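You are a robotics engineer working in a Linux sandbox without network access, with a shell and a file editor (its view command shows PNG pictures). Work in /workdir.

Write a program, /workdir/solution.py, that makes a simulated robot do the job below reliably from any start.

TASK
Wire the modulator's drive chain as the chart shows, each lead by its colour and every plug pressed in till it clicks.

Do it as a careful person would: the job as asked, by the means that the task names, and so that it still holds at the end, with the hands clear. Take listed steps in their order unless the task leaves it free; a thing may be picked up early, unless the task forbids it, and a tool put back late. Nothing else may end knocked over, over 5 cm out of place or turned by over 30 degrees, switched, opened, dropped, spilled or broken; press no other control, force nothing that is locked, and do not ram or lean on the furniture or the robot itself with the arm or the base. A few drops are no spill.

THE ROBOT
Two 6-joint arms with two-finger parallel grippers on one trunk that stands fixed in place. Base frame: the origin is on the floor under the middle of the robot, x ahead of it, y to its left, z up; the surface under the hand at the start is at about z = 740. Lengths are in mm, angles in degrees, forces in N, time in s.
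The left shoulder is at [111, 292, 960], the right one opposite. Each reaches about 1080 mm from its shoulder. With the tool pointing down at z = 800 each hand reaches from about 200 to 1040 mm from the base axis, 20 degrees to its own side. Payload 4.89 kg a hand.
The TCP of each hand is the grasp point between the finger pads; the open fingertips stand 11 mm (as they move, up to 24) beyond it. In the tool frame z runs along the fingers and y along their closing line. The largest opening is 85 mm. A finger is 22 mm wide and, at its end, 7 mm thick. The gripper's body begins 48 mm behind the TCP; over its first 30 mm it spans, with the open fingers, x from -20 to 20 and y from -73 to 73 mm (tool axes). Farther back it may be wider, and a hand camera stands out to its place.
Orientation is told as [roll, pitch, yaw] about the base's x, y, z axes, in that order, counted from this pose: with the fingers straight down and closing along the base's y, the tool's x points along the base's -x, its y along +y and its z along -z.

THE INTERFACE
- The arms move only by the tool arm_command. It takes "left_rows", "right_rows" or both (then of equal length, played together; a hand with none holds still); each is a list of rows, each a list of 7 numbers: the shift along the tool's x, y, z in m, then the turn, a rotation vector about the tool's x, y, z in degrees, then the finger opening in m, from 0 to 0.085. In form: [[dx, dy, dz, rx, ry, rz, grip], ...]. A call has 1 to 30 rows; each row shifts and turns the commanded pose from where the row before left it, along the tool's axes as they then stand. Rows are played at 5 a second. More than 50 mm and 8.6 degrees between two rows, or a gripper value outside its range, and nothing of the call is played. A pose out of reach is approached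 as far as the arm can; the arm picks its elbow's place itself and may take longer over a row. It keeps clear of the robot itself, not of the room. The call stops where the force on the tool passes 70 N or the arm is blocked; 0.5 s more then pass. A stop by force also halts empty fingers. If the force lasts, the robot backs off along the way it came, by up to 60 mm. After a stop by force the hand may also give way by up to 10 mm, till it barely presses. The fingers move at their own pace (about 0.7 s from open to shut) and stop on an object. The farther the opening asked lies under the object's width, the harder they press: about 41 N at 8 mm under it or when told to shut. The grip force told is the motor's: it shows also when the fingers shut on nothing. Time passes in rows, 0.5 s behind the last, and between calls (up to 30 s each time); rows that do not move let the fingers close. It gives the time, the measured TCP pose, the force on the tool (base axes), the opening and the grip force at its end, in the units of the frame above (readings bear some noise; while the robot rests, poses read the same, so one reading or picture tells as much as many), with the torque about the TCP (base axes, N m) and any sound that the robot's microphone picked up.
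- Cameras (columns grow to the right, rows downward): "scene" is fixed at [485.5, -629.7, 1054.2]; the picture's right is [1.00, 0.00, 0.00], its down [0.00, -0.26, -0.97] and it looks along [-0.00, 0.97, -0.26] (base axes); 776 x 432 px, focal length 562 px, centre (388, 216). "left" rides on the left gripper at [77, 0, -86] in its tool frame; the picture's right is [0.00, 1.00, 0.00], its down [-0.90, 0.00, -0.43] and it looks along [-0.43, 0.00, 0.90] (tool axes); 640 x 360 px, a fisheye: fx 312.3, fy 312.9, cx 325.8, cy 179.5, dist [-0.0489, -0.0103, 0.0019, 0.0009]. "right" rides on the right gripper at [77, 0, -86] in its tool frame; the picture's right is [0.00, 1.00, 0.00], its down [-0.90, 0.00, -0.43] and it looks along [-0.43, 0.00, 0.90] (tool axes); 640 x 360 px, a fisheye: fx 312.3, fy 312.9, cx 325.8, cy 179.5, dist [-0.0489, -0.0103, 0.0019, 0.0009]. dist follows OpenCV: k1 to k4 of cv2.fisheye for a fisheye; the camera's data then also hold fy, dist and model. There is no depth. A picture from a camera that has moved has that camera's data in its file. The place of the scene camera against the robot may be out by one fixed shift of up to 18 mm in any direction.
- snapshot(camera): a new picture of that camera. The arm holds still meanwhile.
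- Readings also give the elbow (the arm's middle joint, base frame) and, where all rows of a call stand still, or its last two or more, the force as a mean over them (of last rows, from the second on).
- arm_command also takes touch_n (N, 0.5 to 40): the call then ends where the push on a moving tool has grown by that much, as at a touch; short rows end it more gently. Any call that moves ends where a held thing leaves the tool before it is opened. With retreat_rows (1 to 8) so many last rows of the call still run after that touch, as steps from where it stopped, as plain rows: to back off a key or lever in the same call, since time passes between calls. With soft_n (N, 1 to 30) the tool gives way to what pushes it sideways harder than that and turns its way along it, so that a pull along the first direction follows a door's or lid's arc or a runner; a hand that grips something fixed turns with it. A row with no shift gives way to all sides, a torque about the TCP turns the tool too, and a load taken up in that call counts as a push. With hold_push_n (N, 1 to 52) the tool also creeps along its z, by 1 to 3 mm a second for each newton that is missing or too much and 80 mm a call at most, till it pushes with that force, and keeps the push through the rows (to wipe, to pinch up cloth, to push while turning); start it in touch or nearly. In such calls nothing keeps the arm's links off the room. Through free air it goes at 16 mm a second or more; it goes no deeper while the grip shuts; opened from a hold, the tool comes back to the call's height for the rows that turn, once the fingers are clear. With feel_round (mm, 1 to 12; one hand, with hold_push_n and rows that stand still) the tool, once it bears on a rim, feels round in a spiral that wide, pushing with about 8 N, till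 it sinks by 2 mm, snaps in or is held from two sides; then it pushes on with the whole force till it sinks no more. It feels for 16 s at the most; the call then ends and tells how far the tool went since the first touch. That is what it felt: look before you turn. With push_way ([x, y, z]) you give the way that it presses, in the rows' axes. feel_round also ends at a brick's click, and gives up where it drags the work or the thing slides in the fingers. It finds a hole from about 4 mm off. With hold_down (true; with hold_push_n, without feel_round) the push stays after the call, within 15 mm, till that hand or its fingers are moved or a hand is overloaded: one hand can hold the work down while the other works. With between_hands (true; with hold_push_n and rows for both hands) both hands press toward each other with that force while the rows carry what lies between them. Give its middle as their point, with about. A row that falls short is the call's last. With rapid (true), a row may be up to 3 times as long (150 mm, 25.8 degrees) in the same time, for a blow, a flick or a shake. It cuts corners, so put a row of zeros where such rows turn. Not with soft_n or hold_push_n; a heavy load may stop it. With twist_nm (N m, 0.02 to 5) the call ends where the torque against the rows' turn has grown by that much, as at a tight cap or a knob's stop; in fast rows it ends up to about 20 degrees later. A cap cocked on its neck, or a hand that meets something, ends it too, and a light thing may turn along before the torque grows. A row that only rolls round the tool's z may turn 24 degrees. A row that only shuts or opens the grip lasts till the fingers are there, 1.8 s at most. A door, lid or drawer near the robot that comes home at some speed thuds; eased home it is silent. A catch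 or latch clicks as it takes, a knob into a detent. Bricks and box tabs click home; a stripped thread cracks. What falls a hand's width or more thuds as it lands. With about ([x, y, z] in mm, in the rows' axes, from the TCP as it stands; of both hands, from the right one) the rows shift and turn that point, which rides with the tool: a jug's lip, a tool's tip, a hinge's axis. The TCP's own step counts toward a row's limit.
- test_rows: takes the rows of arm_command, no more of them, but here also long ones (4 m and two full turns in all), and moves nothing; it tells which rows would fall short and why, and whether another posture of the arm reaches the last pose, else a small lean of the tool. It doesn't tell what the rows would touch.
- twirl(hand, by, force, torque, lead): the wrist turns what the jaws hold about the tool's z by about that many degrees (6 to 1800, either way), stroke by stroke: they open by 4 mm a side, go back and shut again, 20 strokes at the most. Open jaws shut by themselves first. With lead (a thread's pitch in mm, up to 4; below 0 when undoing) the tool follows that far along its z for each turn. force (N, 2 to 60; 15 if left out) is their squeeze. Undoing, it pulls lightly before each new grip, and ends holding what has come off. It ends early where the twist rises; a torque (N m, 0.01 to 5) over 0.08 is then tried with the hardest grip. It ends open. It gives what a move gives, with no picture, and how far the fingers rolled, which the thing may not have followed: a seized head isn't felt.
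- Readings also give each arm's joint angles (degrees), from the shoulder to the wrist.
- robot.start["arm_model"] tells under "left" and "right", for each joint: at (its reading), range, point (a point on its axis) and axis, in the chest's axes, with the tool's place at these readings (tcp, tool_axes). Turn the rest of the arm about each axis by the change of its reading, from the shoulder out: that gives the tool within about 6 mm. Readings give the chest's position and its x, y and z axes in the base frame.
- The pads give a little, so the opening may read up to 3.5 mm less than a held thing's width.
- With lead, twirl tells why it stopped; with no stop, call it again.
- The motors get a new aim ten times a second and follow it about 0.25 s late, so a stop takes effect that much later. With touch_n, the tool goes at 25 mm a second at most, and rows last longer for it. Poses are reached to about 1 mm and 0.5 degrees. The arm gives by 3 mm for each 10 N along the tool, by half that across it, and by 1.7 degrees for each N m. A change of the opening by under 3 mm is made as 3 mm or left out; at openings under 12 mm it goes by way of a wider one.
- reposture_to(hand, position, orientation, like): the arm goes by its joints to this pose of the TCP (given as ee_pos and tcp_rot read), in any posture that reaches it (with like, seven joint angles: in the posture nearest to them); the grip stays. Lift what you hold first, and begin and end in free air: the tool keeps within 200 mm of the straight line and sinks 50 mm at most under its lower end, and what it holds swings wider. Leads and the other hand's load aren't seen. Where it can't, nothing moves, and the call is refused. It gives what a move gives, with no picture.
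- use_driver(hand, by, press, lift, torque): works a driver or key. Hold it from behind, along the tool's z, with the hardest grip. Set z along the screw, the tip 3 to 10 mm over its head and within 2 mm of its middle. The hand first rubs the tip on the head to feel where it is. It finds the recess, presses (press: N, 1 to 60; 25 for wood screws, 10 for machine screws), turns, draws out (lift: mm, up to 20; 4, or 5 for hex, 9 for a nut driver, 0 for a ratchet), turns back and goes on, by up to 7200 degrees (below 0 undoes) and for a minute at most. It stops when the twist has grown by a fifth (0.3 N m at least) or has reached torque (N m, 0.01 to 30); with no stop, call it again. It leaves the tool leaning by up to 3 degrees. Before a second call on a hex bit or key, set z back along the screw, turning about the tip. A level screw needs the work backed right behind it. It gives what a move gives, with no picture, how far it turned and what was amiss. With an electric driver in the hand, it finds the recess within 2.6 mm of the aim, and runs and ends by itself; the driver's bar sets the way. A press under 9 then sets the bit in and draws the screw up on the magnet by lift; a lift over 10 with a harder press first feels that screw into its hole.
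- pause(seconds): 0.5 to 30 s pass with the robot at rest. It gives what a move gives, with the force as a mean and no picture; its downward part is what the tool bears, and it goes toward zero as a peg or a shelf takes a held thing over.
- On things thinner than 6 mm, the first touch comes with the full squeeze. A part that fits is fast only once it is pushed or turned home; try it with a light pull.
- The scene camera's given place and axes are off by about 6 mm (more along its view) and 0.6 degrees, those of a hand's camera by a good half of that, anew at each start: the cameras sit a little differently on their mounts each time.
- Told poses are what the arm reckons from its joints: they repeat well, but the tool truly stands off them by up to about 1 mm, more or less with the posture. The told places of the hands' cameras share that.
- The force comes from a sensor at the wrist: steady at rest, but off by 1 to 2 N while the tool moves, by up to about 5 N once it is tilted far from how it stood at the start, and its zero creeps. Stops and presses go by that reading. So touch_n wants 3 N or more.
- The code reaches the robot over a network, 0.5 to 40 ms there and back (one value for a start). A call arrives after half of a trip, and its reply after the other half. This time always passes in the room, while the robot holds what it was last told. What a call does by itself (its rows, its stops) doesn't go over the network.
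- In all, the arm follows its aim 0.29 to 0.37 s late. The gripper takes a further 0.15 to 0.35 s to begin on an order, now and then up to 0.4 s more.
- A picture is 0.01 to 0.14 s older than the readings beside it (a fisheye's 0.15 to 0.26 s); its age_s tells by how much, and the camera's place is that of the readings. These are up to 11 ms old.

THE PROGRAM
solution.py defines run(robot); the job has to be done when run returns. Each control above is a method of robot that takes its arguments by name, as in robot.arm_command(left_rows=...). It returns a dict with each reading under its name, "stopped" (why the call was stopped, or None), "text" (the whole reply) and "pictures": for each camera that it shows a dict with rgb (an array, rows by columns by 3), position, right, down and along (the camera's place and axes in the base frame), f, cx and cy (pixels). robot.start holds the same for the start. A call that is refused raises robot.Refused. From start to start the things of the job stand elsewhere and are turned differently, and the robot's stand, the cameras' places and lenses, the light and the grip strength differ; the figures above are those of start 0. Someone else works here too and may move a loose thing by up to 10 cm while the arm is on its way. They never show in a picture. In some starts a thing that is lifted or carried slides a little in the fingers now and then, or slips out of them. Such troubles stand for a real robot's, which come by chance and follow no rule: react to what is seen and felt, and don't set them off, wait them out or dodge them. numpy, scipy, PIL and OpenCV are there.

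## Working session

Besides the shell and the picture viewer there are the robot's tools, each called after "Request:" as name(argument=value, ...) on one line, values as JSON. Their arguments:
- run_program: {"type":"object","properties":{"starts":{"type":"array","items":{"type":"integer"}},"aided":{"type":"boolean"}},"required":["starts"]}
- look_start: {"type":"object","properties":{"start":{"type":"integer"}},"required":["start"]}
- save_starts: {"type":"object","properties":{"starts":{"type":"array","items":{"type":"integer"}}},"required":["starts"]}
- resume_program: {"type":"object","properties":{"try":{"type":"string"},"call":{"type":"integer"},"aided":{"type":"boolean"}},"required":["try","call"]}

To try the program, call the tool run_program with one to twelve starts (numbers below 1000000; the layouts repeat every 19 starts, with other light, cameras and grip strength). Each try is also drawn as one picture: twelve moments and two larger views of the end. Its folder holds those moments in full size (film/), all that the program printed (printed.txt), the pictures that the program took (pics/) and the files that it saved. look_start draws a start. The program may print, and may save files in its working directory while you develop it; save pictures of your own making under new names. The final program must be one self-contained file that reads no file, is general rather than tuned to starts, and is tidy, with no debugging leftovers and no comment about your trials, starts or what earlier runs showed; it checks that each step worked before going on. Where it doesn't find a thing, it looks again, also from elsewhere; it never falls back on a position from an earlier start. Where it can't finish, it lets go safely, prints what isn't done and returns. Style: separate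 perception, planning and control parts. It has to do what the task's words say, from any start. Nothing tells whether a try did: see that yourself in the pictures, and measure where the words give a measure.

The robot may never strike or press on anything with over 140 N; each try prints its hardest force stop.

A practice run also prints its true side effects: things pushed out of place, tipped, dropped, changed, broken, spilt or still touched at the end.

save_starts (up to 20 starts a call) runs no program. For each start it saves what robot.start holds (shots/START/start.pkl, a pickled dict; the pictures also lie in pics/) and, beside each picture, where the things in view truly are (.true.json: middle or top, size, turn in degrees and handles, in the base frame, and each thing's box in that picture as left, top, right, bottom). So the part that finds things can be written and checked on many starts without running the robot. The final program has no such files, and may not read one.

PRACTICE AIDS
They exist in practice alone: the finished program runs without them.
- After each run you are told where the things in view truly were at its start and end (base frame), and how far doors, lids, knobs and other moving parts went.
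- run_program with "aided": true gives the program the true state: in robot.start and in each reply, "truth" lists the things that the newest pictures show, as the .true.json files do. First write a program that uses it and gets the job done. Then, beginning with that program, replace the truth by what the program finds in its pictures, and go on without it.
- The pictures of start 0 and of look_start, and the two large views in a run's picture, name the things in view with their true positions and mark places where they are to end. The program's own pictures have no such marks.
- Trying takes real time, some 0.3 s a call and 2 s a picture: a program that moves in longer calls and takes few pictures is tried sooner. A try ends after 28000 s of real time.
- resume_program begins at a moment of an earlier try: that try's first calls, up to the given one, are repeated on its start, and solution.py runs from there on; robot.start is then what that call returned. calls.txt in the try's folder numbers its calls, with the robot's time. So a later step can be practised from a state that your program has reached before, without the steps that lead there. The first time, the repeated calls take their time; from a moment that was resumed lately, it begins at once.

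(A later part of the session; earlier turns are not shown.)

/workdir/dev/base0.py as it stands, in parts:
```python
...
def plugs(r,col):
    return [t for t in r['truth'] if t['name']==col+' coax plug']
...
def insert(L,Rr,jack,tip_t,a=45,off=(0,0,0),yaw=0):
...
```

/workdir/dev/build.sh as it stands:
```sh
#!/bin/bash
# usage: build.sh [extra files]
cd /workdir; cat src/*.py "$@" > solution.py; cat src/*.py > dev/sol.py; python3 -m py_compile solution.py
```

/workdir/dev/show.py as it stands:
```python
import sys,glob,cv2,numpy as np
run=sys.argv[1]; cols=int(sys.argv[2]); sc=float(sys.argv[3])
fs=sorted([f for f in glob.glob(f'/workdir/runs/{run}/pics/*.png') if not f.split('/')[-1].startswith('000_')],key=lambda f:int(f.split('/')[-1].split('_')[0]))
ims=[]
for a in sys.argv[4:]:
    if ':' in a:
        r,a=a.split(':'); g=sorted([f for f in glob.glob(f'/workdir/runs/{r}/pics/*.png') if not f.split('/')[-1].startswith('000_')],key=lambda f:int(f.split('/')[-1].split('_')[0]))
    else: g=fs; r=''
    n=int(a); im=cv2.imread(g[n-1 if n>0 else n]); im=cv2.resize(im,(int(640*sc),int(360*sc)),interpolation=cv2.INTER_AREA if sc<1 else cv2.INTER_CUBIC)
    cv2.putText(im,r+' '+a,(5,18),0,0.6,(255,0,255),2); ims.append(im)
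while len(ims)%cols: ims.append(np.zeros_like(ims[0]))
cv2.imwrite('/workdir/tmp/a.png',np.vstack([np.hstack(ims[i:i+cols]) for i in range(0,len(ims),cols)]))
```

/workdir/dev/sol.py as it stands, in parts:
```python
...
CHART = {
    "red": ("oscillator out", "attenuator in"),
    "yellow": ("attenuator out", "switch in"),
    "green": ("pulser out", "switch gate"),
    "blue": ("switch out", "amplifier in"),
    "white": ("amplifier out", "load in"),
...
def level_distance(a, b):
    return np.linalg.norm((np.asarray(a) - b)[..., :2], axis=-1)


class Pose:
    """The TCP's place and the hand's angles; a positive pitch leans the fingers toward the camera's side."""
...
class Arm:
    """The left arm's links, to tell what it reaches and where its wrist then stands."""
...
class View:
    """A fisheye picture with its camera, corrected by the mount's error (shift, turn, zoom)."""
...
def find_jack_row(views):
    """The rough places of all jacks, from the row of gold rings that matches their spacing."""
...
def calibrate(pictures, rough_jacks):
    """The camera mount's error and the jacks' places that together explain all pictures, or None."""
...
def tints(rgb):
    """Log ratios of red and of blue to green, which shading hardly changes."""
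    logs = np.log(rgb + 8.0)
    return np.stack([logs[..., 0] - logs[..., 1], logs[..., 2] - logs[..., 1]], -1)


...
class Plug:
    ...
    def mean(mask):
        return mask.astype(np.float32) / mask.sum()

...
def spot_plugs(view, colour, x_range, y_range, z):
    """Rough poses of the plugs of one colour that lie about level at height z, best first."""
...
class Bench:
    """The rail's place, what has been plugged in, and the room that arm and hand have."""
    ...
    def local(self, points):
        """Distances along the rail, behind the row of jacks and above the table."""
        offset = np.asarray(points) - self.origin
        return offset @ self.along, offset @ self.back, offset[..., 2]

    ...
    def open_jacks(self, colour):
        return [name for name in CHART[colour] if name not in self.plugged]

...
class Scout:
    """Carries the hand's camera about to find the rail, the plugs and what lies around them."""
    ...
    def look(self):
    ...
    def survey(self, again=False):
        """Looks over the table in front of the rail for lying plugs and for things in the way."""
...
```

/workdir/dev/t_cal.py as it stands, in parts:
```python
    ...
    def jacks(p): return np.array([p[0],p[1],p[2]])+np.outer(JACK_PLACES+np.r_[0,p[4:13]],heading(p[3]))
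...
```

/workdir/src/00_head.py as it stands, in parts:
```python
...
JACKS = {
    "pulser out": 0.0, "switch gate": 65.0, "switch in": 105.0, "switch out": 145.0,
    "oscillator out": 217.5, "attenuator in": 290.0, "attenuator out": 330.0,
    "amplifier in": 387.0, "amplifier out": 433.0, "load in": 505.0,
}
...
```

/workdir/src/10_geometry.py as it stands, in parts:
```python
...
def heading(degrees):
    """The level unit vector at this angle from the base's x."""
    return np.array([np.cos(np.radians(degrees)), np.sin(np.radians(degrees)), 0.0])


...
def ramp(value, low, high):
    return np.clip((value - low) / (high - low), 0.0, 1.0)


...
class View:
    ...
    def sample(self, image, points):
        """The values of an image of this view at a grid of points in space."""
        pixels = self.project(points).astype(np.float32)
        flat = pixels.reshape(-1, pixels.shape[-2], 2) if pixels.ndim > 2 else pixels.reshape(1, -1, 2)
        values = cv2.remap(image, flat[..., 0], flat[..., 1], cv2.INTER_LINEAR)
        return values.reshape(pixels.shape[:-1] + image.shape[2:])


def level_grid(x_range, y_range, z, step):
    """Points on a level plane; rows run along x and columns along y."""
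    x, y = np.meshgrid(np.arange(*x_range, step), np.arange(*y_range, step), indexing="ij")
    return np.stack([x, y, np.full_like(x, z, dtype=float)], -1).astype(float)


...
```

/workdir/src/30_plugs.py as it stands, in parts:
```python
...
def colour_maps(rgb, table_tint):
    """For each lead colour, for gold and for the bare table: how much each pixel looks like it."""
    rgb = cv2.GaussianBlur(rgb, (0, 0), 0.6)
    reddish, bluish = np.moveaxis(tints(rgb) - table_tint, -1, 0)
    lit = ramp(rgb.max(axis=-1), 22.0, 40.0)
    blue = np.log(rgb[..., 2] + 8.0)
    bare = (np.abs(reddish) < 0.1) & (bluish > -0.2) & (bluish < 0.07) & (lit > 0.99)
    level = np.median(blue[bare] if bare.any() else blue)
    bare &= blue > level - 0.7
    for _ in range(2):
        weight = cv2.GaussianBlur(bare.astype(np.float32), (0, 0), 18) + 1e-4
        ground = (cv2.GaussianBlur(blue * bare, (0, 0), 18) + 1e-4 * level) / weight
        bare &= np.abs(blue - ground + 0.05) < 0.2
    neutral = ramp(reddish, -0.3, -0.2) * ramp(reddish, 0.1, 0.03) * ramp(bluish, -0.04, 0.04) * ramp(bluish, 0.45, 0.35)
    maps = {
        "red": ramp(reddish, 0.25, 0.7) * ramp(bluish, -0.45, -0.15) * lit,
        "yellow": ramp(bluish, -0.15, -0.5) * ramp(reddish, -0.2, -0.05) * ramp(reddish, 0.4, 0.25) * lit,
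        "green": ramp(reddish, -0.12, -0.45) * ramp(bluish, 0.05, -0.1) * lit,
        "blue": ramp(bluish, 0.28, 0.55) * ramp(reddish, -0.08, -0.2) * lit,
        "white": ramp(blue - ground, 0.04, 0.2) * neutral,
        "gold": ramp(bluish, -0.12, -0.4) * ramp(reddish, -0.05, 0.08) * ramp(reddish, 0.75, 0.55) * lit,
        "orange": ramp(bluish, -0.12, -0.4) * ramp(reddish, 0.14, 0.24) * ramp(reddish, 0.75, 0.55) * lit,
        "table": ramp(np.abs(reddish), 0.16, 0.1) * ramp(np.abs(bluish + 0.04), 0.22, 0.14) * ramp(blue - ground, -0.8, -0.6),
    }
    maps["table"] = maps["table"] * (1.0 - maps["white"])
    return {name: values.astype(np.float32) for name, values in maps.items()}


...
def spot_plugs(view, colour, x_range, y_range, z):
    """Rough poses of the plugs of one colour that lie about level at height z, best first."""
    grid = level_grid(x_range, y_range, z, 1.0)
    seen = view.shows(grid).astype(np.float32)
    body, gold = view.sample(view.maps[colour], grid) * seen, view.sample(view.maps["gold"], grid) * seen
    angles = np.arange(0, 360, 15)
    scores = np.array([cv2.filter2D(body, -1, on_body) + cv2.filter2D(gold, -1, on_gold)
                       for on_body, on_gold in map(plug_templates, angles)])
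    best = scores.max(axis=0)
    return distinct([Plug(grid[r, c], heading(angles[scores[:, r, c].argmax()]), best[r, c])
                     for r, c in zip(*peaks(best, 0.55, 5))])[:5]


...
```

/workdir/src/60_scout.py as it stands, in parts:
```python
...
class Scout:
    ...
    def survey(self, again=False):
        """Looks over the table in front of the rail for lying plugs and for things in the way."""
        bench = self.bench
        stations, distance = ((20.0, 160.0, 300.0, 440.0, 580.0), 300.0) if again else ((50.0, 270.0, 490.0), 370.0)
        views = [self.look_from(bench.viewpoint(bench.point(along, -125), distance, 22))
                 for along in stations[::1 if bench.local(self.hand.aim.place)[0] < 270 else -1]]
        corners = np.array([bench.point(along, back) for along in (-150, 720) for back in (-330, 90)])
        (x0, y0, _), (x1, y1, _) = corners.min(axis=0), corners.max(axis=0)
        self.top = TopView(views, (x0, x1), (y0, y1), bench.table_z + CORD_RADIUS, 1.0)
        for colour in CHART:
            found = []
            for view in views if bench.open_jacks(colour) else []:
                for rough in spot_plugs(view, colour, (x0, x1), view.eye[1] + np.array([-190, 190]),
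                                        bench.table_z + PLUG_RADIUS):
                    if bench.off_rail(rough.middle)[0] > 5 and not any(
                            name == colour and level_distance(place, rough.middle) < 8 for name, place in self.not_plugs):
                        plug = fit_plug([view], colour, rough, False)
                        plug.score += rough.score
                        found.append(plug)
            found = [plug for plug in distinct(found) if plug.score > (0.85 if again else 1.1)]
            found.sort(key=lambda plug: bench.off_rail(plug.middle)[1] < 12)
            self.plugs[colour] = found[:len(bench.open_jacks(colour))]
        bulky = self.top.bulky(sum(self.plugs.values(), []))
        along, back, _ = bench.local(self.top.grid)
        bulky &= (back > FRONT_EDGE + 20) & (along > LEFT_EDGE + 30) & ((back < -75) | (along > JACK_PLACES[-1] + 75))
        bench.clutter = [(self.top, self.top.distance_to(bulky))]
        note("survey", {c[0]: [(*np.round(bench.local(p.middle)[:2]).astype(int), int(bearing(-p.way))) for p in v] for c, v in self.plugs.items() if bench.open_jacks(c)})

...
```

```bash
cd /workdir; cat > dev/lg.sh <<'E'
#!/bin/bash
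# lg.sh RUN tfrom tto
grep -vE 'probe|top |survey|  push|stroke|held thing left' /workdir/runs/$1/log.txt | awk -v a=$2 -v b=$3 '{t=substr($1,2)+0} t>=a && t<=b' | cut -c1-125
E
chmod +x dev/lg.sh; for s in 3 11 9 7 14 13; do echo == $s; grep -E 'SETBACK|shifted|anew' runs/014_start$s/log.txt | cut -c1-60 | awk '{printf "%s %s %s %s;", $1,$3,$5,$6}'; echo; done; dev/lg.sh 014_start3 500 1060 | grep -v grip
```

```text
== 3
t587 p51 g SETBACK:;t641 p57 g shifted;t683 p63 g shifted;t724 p69 g SETBACK:;t780 p73 g anew;t887 p81 g SETBACK:;t947 p87 g SETBACK:;t1006 p93 g shifted;t1058 p99 b shifted;t1202 p113 b shifted;
== 11
t174 p22 r shifted;t316 p35 y shifted;t466 p49 y shifted;t503 p55 y SETBACK:;t564 p61 y shifted;t601 p67 y SETBACK:;t656 p71 y anew;t768 p79 y shifted;t806 p85 y SETBACK:;t977 p99 g SETBACK:;t1246 p120 b SETBACK:;
== 9
t731 p64 b shifted;t863 p82 b SETBACK:;t892 p87 b SETBACK:;t956 p98 b shifted;t1131 p116 w shifted;t1176 p126 w SETBACK:;t1222 p136 w SETBACK:;t1282 p147 w shifted;t1324 p157 w SETBACK:;t1387 p168 w shifted;
== 7
t368 p36 y SETBACK:;t748 p64 b shifted;t794 p70 b shifted;t844 p76 b shifted;t984 p89 b SETBACK:;t1034 p95 b shifted;t1079 p101 b shifted;
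== 14
t703 p54 g shifted;t840 p67 b shifted;t963 p80 b SETBACK:;t1014 p86 b shifted;t1054 p92 b shifted;
== 13
t1105 p83 w SETBACK:;t1124 p88 w SETBACK:;t1144 p93 w SETBACK:;t1163 p98 w SETBACK:;t1216 p107 w anew;
t550 c254 p46 RESULT g1 ok
t574 c266 p51 inspect green [-66.1 -171.3 9.3] -4.9 rise -0.76 0.80
t574 c266 p51 shift to [62.0 -185.0] -0.92
t583 c270 p51 touch False 0.44 pitch -20.0 yaw -4.9 cost 9.4 14.0
t587 c272 p51 RESULT g SETBACK: the fingers didn't shut on it
t610 c284 p56 inspect green [-71.3 -186.0 9.3] -17.0 rise -1.79 0.80
t610 c284 p56 shift to [62.0 -185.0] -0.92
t620 c288 p56 touch False 2.3 pitch 20.0 yaw -52.0 cost 21.8 14.0
t641 c296 p57 RESULT g shifted
t659 c306 p62 inspect green [66.6 -188.7 9.1] 18.5 rise 0.37 0.87
t659 c306 p62 shift to [134.0 -170.0] -337.9
t668 c310 p62 touch False -0.38 pitch 0.00 yaw 18.5 cost 0.13 14.0
t683 c318 p63 RESULT g shifted
t701 c328 p68 inspect green [140.2 -172.5 9.0] 43.0 rise 1.19 0.87
t712 c332 p68 touch True 0.95 pitch 45.0 yaw 43.0 cost 0.00 14.0
t714 c335 p69 held -0.50 0.55
t723 c338 p69    ! None [left hand out of reach, approached as far as the arm can row 1 (row 1: the arm would meet the robot'
t724 c339 p69    ! None [left hand out of reach, approached as far as the arm can row 1 (row 1: the arm would meet the robot'
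t724 c339 p69 RESULT g SETBACK: the hand didn't get there: None
t770 c357 p73    ! None [] pop
t780 c364 p73 drawn 14.1 pull 11.6
t780 c364 p73 RESULT g anew
t780 c364 p73 landing switch gate [-15.4 -220.8] [-45.0 0.01]
t839 c389 p75 RESULT g1 ok
t863 c401 p80 inspect green [-11.2 -196.5 6.8] -54.7 rise -0.80 0.84
t874 c405 p80 touch True 0.87 pitch 45.0 yaw -54.7 cost 0.00 14.0
t877 c408 p81 held 1.00 0.58
t886 c411 p81    ! None [left hand out of reach, approached as far as the arm can row 1 (row 1: the arm would meet the robot'
t887 c412 p81 RESULT g SETBACK: the hand didn't get there: None
t924 c428 p86 inspect green [67.5 -202.1 8.6] -41.2 rise 0.49 0.83
t934 c432 p86 touch True 0.91 pitch 45.0 yaw -41.2 cost 0.00 14.0
t937 c435 p87 held 1.00 0.52
t946 c438 p87    ! None [left hand out of reach, approached as far as the arm can row 1 (row 1: the arm would meet the robot'
t947 c439 p87    ! None [left hand out of reach, approached as far as the arm can row 1 (row 1: the arm would meet the robot'
t947 c439 p87 RESULT g SETBACK: the hand didn't get there: None
t982 c455 p92 inspect green [102.0 -195.4 9.0] -18.0 rise 1.07 0.87
t982 c455 p92 shift to [50.0 -185.0] -4.6
t991 c459 p92 touch False -0.88 pitch 0.00 yaw -18.0 cost 1.35 14.0
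t1006 c467 p93 RESULT g shifted
t1025 c477 p98 inspect blue [-39.1 -192.3 7.6] 32.9 rise -0.01 0.78
t1025 c477 p98 shift to [134.0 -185.0] -360.0
t1035 c481 p98 touch False -0.08 pitch 0.00 yaw 32.9 cost 0.00 14.0
t1058 c489 p99 RESULT b shifted
```

```bash
cd /workdir && grep -h 'out of reach' runs/014_start*/log.txt | sed 's/^t[0-9]* c[0-9]* p[0-9]* *//; s/[0-9.]\+/N/g' | cut -c1-330 | sort | uniq -c | sort -rn | head -5; grep -c 'out of reach' runs/014_start*/log.txt | tr '\n' ' '; echo; grep -h -B1 'out of reach' runs/014_start11/log.txt | cut -c1-260 | head -8; python3 dev/show.py 014_start9 3 0.8 82 87 98 115 126 136 014_start13:83 014_start7:70 014_start7:89
```

```text
     10 ! None [left hand out of reach, approached as far as the arm can row N (row N: the arm would meet the robot's body; short by N mm and N degrees)] None
runs/014_start0/log.txt:0 runs/014_start11/log.txt:5 runs/014_start13/log.txt:0 runs/014_start14/log.txt:0 runs/014_start17/log.txt:0 runs/014_start3/log.txt:5 runs/014_start6/log.txt:0 runs/014_start7/log.txt:0 runs/014_start8/log.txt:0 runs/014_start9/log.txt:0 
t496 c221 p55 held 0.50 0.65
t503 c223 p55    ! None [left hand out of reach, approached as far as the arm can row 13 (row 13: the arm would meet the robot's body; short by 11.0 mm and 7.0 degrees)] None
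--
t594 c268 p67 held 0.00 0.69
t601 c270 p67    ! None [left hand out of reach, approached as far as the arm can row 13 (row 13: the arm would meet the robot's body; short by 4.0 mm and 3.0 degrees)] None
--
t799 c359 p85 held 0.50 0.65
t806 c361 p85    ! None [left hand out of reach, approached as far as the arm can row 13 (row 13: the arm would meet the robot's body; short by 3.0 mm and 2.0 degrees)] None
```

View /workdir/tmp/a.png

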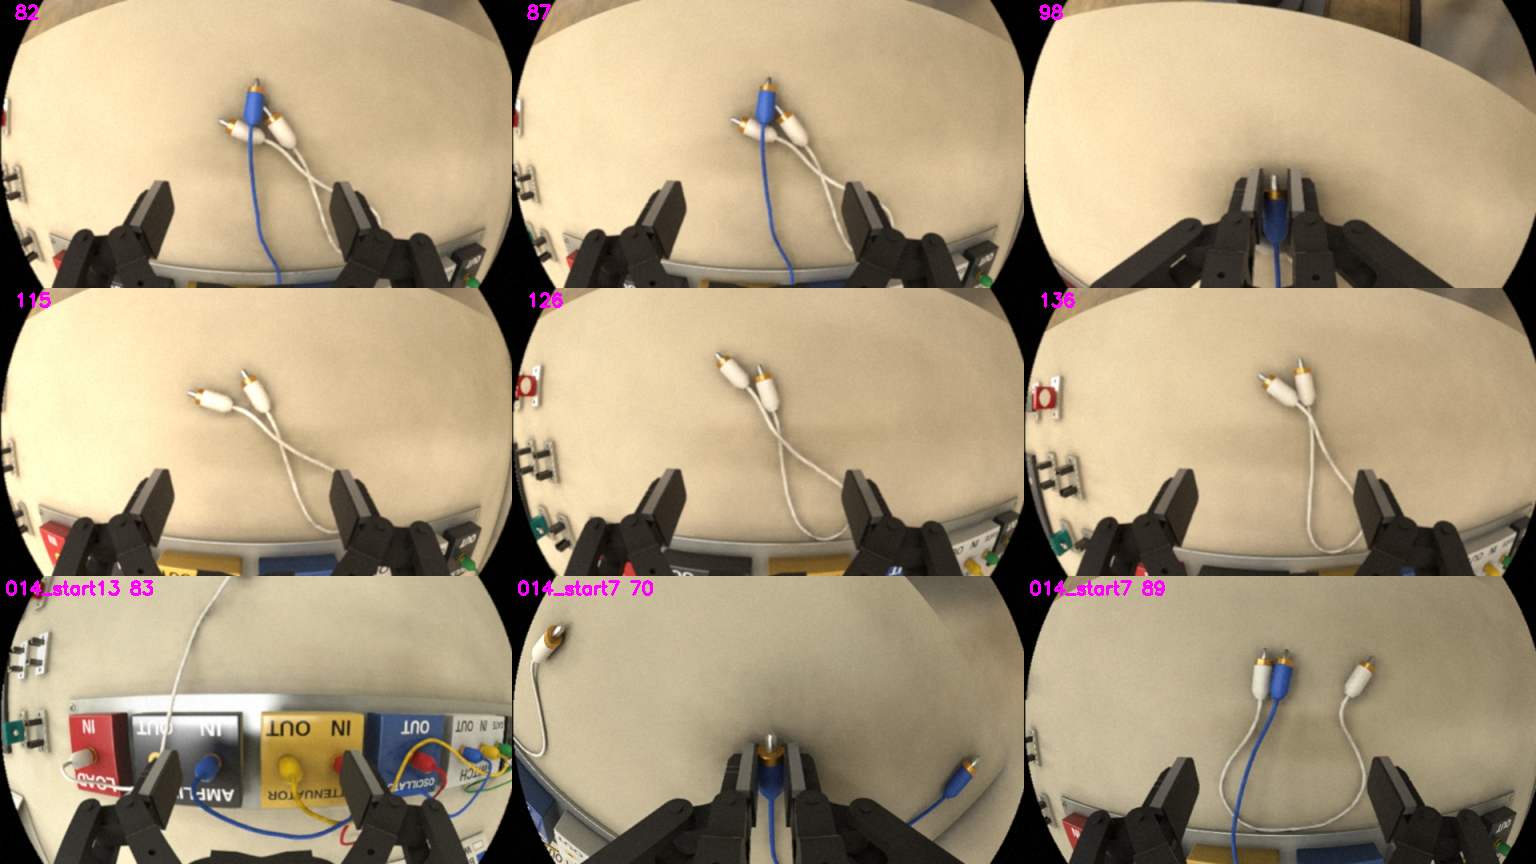

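```bash
cd /workdir && grep -h -B4 "didn't shut" runs/014_start*/log.txt | grep -E 'touch|grip|inspect' | cut -c1-100; ls runs/014_start9/pics | head -8; cat > dev/load.py <<'E'
import sys,glob,json,pickle,re,os,numpy as np,cv2
sys.path.insert(0,'/workdir/dev'); from sol import *
import sol; sol.note=lambda *a:None
class Run:
    def __init__(s,name):
        s.name=name; d=f'/workdir/runs/{name}'; s.start=int(name.split('start')[1])
        s.fs=sorted([f for f in glob.glob(d+'/pics/*.png') if not f.split('/')[-1].startswith('000_')],key=lambda f:int(f.split('/')[-1].split('_')[0]))
        s.shots={x['n']:x for x in pickle.load(open(d+'/shots.pkl','rb'))}; s.log=open(d+'/log.txt').read().split('\n')
        c=d+'/cal.pkl'
        if not os.path.exists(c):
            n=int(re.search(r' p(\d+) rail',''.join(s.log))[1])
            rough=find_jack_row([View(s.pic(k)) for k in range(1,n-6)])
            pickle.dump(calibrate([s.pic(k) for k in range(n-6,n+1)],rough),open(c,'wb'))
        s.mount,s.jacks=pickle.load(open(c,'rb'))
        s.arm=Arm(pickle.load(open(f'/workdir/shots/{s.start%19}/start.pkl','rb')))
    def pic(s,n):
        p=json.load(open(s.fs[n-1][:-4]+'.json')); p['rgb']=cv2.imread(s.fs[n-1])[...,::-1].copy(); return p
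    def scout(s):
        class H: pass
        h=H(); sc=Scout(h,s.arm); sc.mount=s.mount; sc.bench=Bench(s.jacks,s.arm); sc.queue=[]
        def look_from(pose):
            n=sc.queue.pop(0); l=s.shots[n]['last']; r=l['left_tcp_rot']
            h.pose=Pose(l['left_ee_pos'],r[1],r[2],r[0]); h.width=l['left_width']; h.picture=lambda:s.pic(n); sc.last=sc.look(); return sc.last
        sc.look_from=look_from; h.aim=Pose([500,400,1000],0,0); return sc
    def truth(s,ns):
        out={}
        for n in ns:
            for x in s.shots[n]['truth'] or []:
                if 'plug' in x['name']:
                    c=x['name'].split()[0]
                    if not any(np.linalg.norm(np.array(x['centre'])-y['centre'])<5 for y in out.get(c,[])): out.setdefault(c,[]).append(x)
        return out
    def surveys(s):
        prev=None
        for l in s.log:
            m=re.match(r't\d+ c\d+ p(\d+) (\w+)',l)
            if m and m[2]=='survey':
                n=int(m[1])
                if prev!=n-5: yield [n-2,n-1,n]
                prev=n
E
cat > dev/t_survey.py <<'E'
from load import *
from multiprocessing import Pool
def one(name):
    r=Run(name); sc=r.scout(); out=[]; sv=list(r.surveys())
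    for ns in sv[:1]+sv[2:-1:int(os.environ.get('EVERY',4))]+sv[-1:]:
        T=r.truth(ns); b=sc.bench
        b.plugged={n for n,j in b.jacks.items() for v in T.values() for x in v if x['centre'][2]>780 and level_distance(j,x['centre'])<5}
        sc.queue=list(ns); sc.survey()
        for c in CHART:
            if not b.open_jacks(c): continue
            t=[x for x in T.get(c,[]) if x['centre'][2]<770]
            for x in t:
                m=[p for p in sc.plugs[c] if level_distance(p.middle,x['centre'])<8]
                out.append((name,ns[-1],c,'hit' if m else 'MISS',m[0].score if m else 0,np.round(b.local(x['centre'])[:2]).tolist()))
            for p in sc.plugs[c]:
                if not any(level_distance(p.middle,x['centre'])<8 for x in t): out.append((name,ns[-1],c,'FALSE',p.score,np.round(b.local(p.middle)[:2]).tolist()))
    return out
if __name__=='__main__':
    names=sorted(os.path.basename(d) for a in sys.argv[1:] for d in glob.glob(f'/workdir/runs/{a}*'))
    R=sum(Pool(2).map(one,names),[])
    for c in CHART:
        h=[x[4] for x in R if x[2]==c and x[3]=='hit']; print(c,len(h),'miss',sum(x[2]==c and x[3]=='MISS' for x in R),'false',sum(x[2]==c and x[3]=='FALSE' for x in R),np.round(np.percentile(h,[0,5,50]),2))
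    bad=[x for x in R if x[3]!='hit']
    for x in bad[:int(os.environ.get('N',25))]: print(x[0][4:],x[1],x[2][0],x[3],round(x[4],2),x[5],end=' | ')
E
cd dev && time python3 t_survey.py 014
```

```text
t949 c442 p80 inspect blue [280.5 -177.7 9.0] 1.85 rise 4.4 0.70
t958 c446 p80 touch True 0.96 pitch 45.0 yaw -18.1 cost 17.0 14.0
t961 c448 p80 grip 2.0
t574 c266 p51 inspect green [-66.1 -171.3 9.3] -4.9 rise -0.76 0.80
t583 c270 p51 touch False 0.44 pitch -20.0 yaw -4.9 cost 9.4 14.0
t586 c271 p51 grip 2.4
t354 c165 p36 inspect yellow [237.1 -164.9 8.5] 31.3 rise -2.00 0.78
t364 c169 p36 touch False 1.94 pitch -20.0 yaw -3.7 cost 25.6 14.0
t366 c170 p36 grip 2.5
t969 c458 p89 inspect blue [267.1 -189.2 9.3] -12.8 rise -4.8 0.79
t980 c462 p89 touch True 1.23 pitch 0.00 yaw -16.8 cost 32.5 3.4
t983 c464 p89 grip 0.30
t1162 c563 p126 inspect white [353.0 -192.8 8.7] 18.0 rise 7.6 0.60
t1172 c567 p126 touch False 0.11 pitch -35.0 yaw 18.0 cost 10.3 14.0
t1174 c568 p126 grip 2.3
t1312 c649 p157 inspect white [432.6 -191.8 12.7] -0.19 rise 0.42 0.48
t1320 c653 p157 touch False 0.85 pitch 45.4 yaw -0.19 cost 0.17 14.0
t1322 c654 p157 grip 1.70
000_left.json
000_left.png
000_right.json
000_right.png
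000_scene.json
000_scene.png
004_left.json
004_left.png
red 21 miss 0 false 0 [1.31 1.33 1.5 ]
yellow 44 miss 0 false 0 [1.15 1.24 1.51]
green 53 miss 0 false 0 [1.2  1.23 1.45]
blue 65 miss 5 false 0 [1.13 1.16 1.31]
white 74 miss 16 false 5 [1.1  1.12 1.23]
start11 130 w MISS 0 [266.0, -278.0] | start11 130 w FALSE 1.31 [182.0, -45.0] | start13 11 w MISS 0 [321.0, -138.0] | start13 11 w FALSE 1.19 [388.0, -45.0] | start13 58 w MISS 0 [321.0, -138.0] | start13 58 w FALSE 1.11 [375.0, -46.0] | start14 11 w MISS 0 [307.0, -216.0] | start14 26 w MISS 0 [307.0, -216.0] | start14 57 w MISS 0 [307.0, -216.0] | start14 57 w FALSE 1.16 [49.0, -45.0] | start14 89 w MISS 0 [308.0, -217.0] | start14 89 w FALSE 1.17 [232.0, -45.0] | start9 11 b MISS 0 [-87.0, -134.0] | start9 11 b MISS 0 [-70.0, -139.0] | start9 11 w MISS 0 [282.0, -176.0] | start9 11 w MISS 0 [327.0, -146.0] | start9 26 b MISS 0 [-87.0, -134.0] | start9 26 w MISS 0 [282.0, -176.0] | start9 26 w MISS 0 [327.0, -146.0] | start9 56 b MISS 0 [-87.0, -134.0] | start9 56 b MISS 0 [-70.0, -139.0] | start9 56 w MISS 0 [264.0, -190.0] | start9 56 w MISS 0 [293.0, -189.0] | start9 113 w MISS 0 [296.0, -182.0] | start9 171 w MISS 0 [412.0, -232.0] | 
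real	2m54.321s
user	4m50.092s
sys	0m1.986s
```

```bash
cd /workdir/dev && cat > t_white.py <<'E'
from load import *
tiles=[]
for name,ns in (('014_start9',[9,10,11]),('014_start13',[9,10,11]),('014_start14',[9,10,11]),('014_start11',[128,129,130]),('014_start0',[9,10,11]),('014_start7',[9,10,11])):
    r=Run(name); sc=r.scout(); sc.queue=[9]; sc.look_from(None); T=r.truth(ns)['white']; x=[x for x in T if x['centre'][2]<770][0]
    c=np.array(x['centre'],float); n=min(ns,key=lambda n:abs(r.pic(n)['position'][1]-c[1])); sc.queue=[n]; v=sc.look_from(None)
    g=level_grid((c[0]-40,c[0]+60),(c[1]-70,c[1]+70),747,0.5)
    rgb=v.sample(v.rgb,g); t=tints(cv2.GaussianBlur(rgb,(0,0),1))-sc.table_tint
    row=[rgb[...,::-1],np.dstack([v.sample(v.maps['white'],g)*255]*3),np.dstack([v.sample(v.maps['gold'],g)*255]*3),np.dstack([128+t[...,1]*600]*3),np.dstack([128+t[...,0]*600]*3)]
    tiles.append(np.hstack(row))
    way=heading(x['yaw']-90); body=v.sample(v.rgb,np.array([c-way*s for s in range(0,12,2)])).mean(0)
    print(name,'body',body.round(),'table',np.median(rgb.reshape(-1,3),0),(tints(body)-sc.table_tint).round(2),[round(p.score,2) for p in spot_plugs(v,'white',(c[0]-60,c[0]+60),(c[1]-60,c[1]+60),747)])
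cv2.imwrite('../tmp/a.png',np.clip(np.vstack(tiles),0,255).astype(np.uint8))
E
python3 t_white.py
```

```text
014_start9 body [255. 245. 222.] table [213.7124  189.40625 151.0625 ] [-0.08  0.13] [0.7, 0.67]
014_start13 body [255. 254. 244.] table [219.65332 204.67383 168.60889] [-0.07  0.16] [0.77, 0.66]
014_start14 body [255. 255. 249.] table [232.49658 214.73633 177.04346] [-0.08  0.17] [0.71, 0.64]
014_start11 body [230. 221. 197.] table [175.07666 161.50781 130.4414 ] [-0.04  0.11] [0.76, 0.72]
014_start0 body [235. 229. 210.] table [181.125  168.7539 139.    ] [-0.05  0.11] [0.79, 0.68]
014_start7 body [233. 226. 204.] table [169.81787 156.00781 124.625  ] [-0.05  0.11] [0.75, 0.59]
```

View /workdir/tmp/a.png

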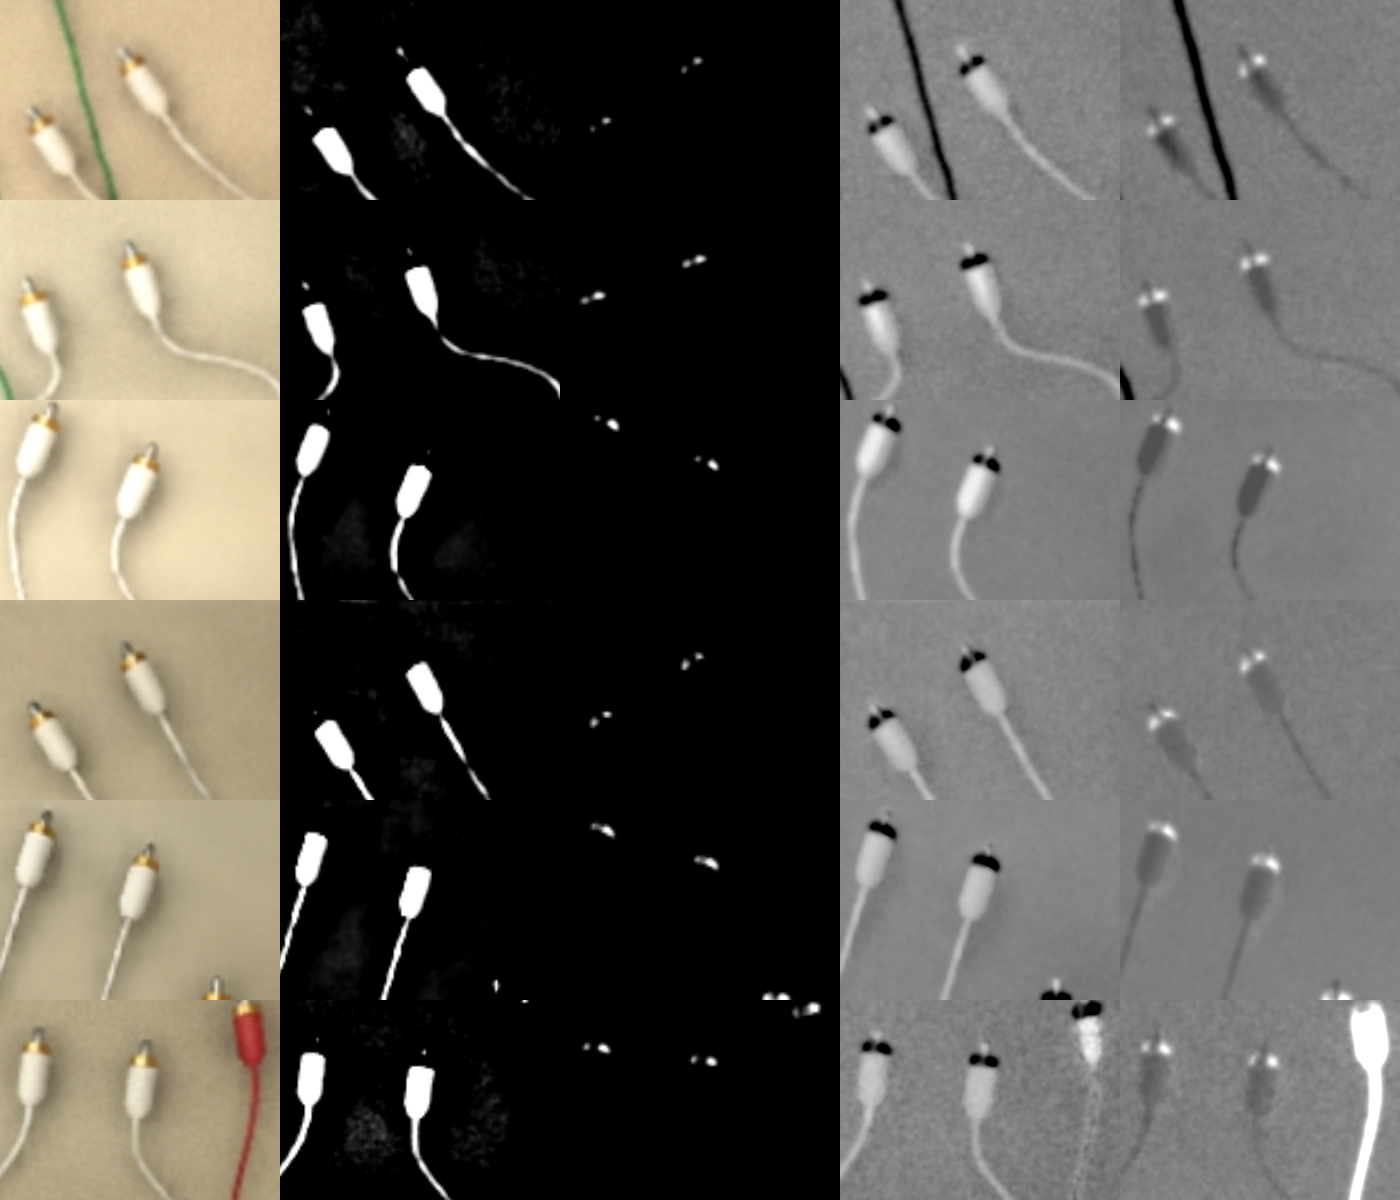

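```bash
cd /workdir && python3 - <<'E'
import re,glob,numpy as np,sys
sys.path.insert(0,'dev'); from sol import JACKS
R=[]
for f in sorted(glob.glob('runs/01[34]*/log.txt')):
    cur=None
    for l in open(f):
        m=re.search(r'landing (\w+ \w+) \[(\S+) (\S+)\]',l)
        if m: cur=(m[1],float(m[2]),float(m[3]))
        if 'NOCLICK' in l: cur=None
        m=re.search(r'inspect (\w+) \[(\S+) (\S+) (\S+)\] (\S+) rise (\S+)',l)
        if m and cur:
            j=JACKS[cur[0]]; w=np.array([cur[1]-j,cur[2]]); w/=np.linalg.norm(w); s=np.sign(w[0]); p=np.array([float(m[2])-j,float(m[3])])
            R.append((p@w,s*(p@[-w[1],w[0]]),s*((float(m[5])-np.degrees(np.arctan2(w[0],-w[1]))+180)%360-180),float(m[6]))); cur=None
R=np.array(R); print(len(R)); print(np.percentile(R,[0,5,25,50,75,95,100],axis=0).round())
E
python3 - <<'E'
def sub(f,a,b,n=1):
    s=open(f).read(); assert s.count(a)>=1,(f,a); open(f,'w').write(s.replace(a,b) if n==0 else s.replace(a,b,n))
pl='/workdir/src/30_plugs.py'; sc='/workdir/src/60_scout.py'
sub(pl,'''        "orange": ramp(''','''        "faint gold": ramp(bluish, -0.04, -0.17) * ramp(reddish, -0.05, 0.02) * ramp(reddish, 0.9, 0.7) * lit,
        "orange": ramp(''')
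sub(pl,'''view.sample(view.maps["gold"], grid) * seen''','''view.sample(view.maps["faint gold"], grid) * seen''')
sub(sc,'''(0.85 if again else 1.1)''','''(0.85 if again else 0.9)''')
E
dev/build.sh dev/dbg.py; cd dev; N=40 python3 t_survey.py 014
```

```text
65
[[  98. -130. -102.  -16.]
 [ 165.    6.  -30.   -9.]
 [ 199.   27.  -13.   -3.]
 [ 213.   35.   -4.    1.]
 [ 221.   49.   11.    2.]
 [ 239.   66.   36.    5.]
 [ 326.   73.   89.    8.]]
red 21 miss 0 false 0 [1.47 1.48 1.61]
yellow 44 miss 0 false 0 [1.18 1.28 1.55]
green 53 miss 0 false 0 [1.28 1.32 1.57]
blue 70 miss 0 false 0 [1.01 1.19 1.4 ]
white 90 miss 0 false 0 [1.02 1.1  1.33]
```

```bash
cd /workdir && for s in 13 14 17; do grep -B32 -m1 NOCLICK runs/014_start$s/log.txt | grep -E 'probe|press|stroke' | cut -c1-70 | awk 'NR<3||NR%4==0||/press/'; done; grep -E 'NOCLICK' runs/014_start1[347]/log.txt | cut -c1-50;  python3 - <<'E'
import re,glob,numpy as np
P=[];D=[]
for f in sorted(glob.glob('/workdir/runs/014*/log.txt')):
    L=open(f).read().split('\n'); mx=0; n=0
    for i,l in enumerate(L):
        m=re.search(r'stroke (\S+) \[(\S+) (\S+) (\S+)\]',l)
        if m:
            if n==0: z0=float(m[4])
            n+=1; mx=max(mx,float(m[4])-z0)
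        if 'press True' in l: P.append((n,mx)); 
        if ' press ' in l: n=0; mx=0
        m=re.search(r'probe \[(\S+) (\S+)\] depth (\S+) force \[(\S+) (\S+) (\S+)\]',l)
        if m: D.append([float(v) for v in m.groups()])
P=np.array(P);D=np.array(D); print(np.percentile(P,[0,25,50,75,90,100],axis=0).round().T); print(len(D),(D[:,2]<2.6).sum(),np.percentile(D[D[:,2]>2.6][:,2:],[0,10,50,90,100],axis=0).round(1).T)
E
grep -B14 -m1 'y1 P' runs/014_start0/log.txt | cut -c1-60; grep push runs/014_start0/log.txt | sed -n '1,22p' | cut -c1-60
```

```text
t404 c177 p38  probe [0.00 0.00] depth 4.2 force [-1.53 -0.47 17.2]
t413 c182 p38    stroke 35.9 [0.48 0.15 1.28] 4.0
t416 c184 p38    stroke 35.3 [0.54 0.24 6.9] 2.3
t424 c188 p38    stroke 34.4 [1.38 0.42 17.0] 2.3
t432 c192 p38    stroke 33.4 [1.80 0.27 28.9] 2.3
t440 c196 p38    stroke 32.7 [0.23 -2.0 39.3] 2.7
t448 c200 p38    stroke 32.7 [-3.3 4.6 52.6] 2.7
t448 c200 p38 press False last 32.7 52.5 2.7
t410 c182 p38  probe [0.00 0.00] depth 0.16 force [-1.16 0.03 9.0]
t423 c191 p38  probe [-2.5 0.00] depth 2.8 force [0.41 -0.51 15.1]
t433 c197 p38    stroke 37.1 [0.05 -0.17 6.3] 2.0
t441 c201 p38    stroke 34.9 [-2.3 0.11 15.0] 2.0
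t449 c205 p38    stroke 33.7 [-5.4 0.09 25.6] 2.0
t457 c209 p38    stroke 33.1 [-7.8 2.3 37.0] 2.0
t465 c213 p38    stroke 33.2 [-12.0 -0.97 50.4] 2.0
t465 c213 p38 press False last 33.2 50.0 2.0
t1304 c607 p101  probe [0.00 0.00] depth 6.6 force [-1.86 0.83 18.4]
t1312 c612 p101    stroke 33.3 [0.38 -1.20 1.11] 4.1
t1316 c614 p101    stroke 33.1 [1.35 -2.0 6.3] 4.3
t1324 c618 p101    stroke 31.0 [2.1 -0.64 14.1] 6.9
t1333 c622 p101    stroke 30.9 [1.69 -0.99 25.0] 6.4
t1341 c626 p101    stroke 30.8 [-1.24 -2.8 34.7] 6.4
t1349 c630 p101    stroke 30.7 [-6.7 0.16 45.9] 6.4
t1351 c631 p101 press False last 30.7 51.0 6.4
runs/014_start13/log.txt:t451 c201 p38 RESULT y2 N
runs/014_start14/log.txt:t468 c214 p38 RESULT y2 N
runs/014_start17/log.txt:t1354 c632 p101 RESULT w2
runs/014_start17/log.txt:t1468 c690 p103 RESULT w2
runs/014_start17/log.txt:t1582 c748 p105 RESULT w2
[[ 6.  8.  9.  9. 10. 11.]
 [11. 15. 17. 20. 21. 25.]]
121 17 [[ 2.8  4.4  5.8  9.1  9.5]
 [-3.1 -1.9 -0.8  0.2  0.8]
 [-1.5 -1.  -0.1  1.1  1.9]
 [10.4 12.4 17.2 18.6 20.2]]
t331 c147 p31    push 4.8 [-0.23 -0.69 16.8]
t332 c148 p31    push 5.1 [-0.40 1.19 19.0]
t332 c148 p31  probe [0.00 0.00] depth 5.1 force [-0.40 1.19
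t341 c153 p31    ! stopped in row 3 (left hand): the held th
t341 c153 p31    stroke 34.9 [-0.04 0.26 1.33] 4.5
t342 c154 p31    stroke 34.7 [0.68 1.01 4.5] 3.6
t344 c155 p31    stroke 34.5 [0.46 -0.18 6.8] 3.3
t346 c156 p31    stroke 34.3 [-1.87 2.1 9.7] 3.3
t348 c157 p31    stroke 34.4 [0.17 -0.20 13.4] 3.3
t350 c158 p31    stroke 33.8 [-2.5 1.14 16.1] 3.3
t352 c159 p31    stroke 33.0 [0.48 0.81 16.6] 3.3
t354 c160 p31    stroke 32.4 [-3.1 3.1 21.1] 3.6
t356 c161 p31    stroke 29.9 [0.08 -0.22 18.0] 3.6
t356 c161 p31 press True last 29.9 18.1 3.6
t358 c162 p31 RESULT y1 P
t105 c48 p16    push 1.40 [0.17 0.64 2.3]
t106 c49 p16    push 2.4 [-1.69 -0.93 4.6]
t108 c50 p16    push 2.8 [0.26 0.17 5.1]
t110 c51 p16    push 3.5 [-1.97 0.96 6.8]
t111 c52 p16    push 3.9 [0.25 -1.30 8.9]
t112 c53 p16    push 4.4 [-2.2 -1.45 11.0]
t114 c54 p16    push 5.4 [-0.71 1.14 13.3]
t116 c55 p16    push 7.1 [0.11 -0.75 13.4]
t117 c56 p16    push 9.0 [-3.1 1.62 13.2]
t204 c87 p23    push 0.77 [0.12 0.60 2.4]
t205 c88 p23    push 1.13 [-0.05 0.73 3.9]
t207 c89 p23    push 2.1 [-2.4 0.76 6.2]
t208 c90 p23    push 2.6 [-0.14 -1.42 8.0]
t210 c91 p23    push 3.3 [-0.02 0.63 10.0]
t211 c92 p23    push 3.8 [-2.4 1.23 13.8]
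t213 c93 p23    push 4.2 [-0.66 -1.14 15.5]
t214 c94 p23    push 4.6 [-0.33 -1.27 17.6]
t322 c141 p31    push 0.97 [-0.51 -0.27 3.6]
t323 c142 p31    push 1.87 [-2.5 -0.23 5.7]
t325 c143 p31    push 2.5 [-0.33 -0.33 7.6]
t326 c144 p31    push 2.8 [-0.49 -0.47 9.7]
t328 c145 p31    push 3.7 [-2.4 1.41 11.0]
```

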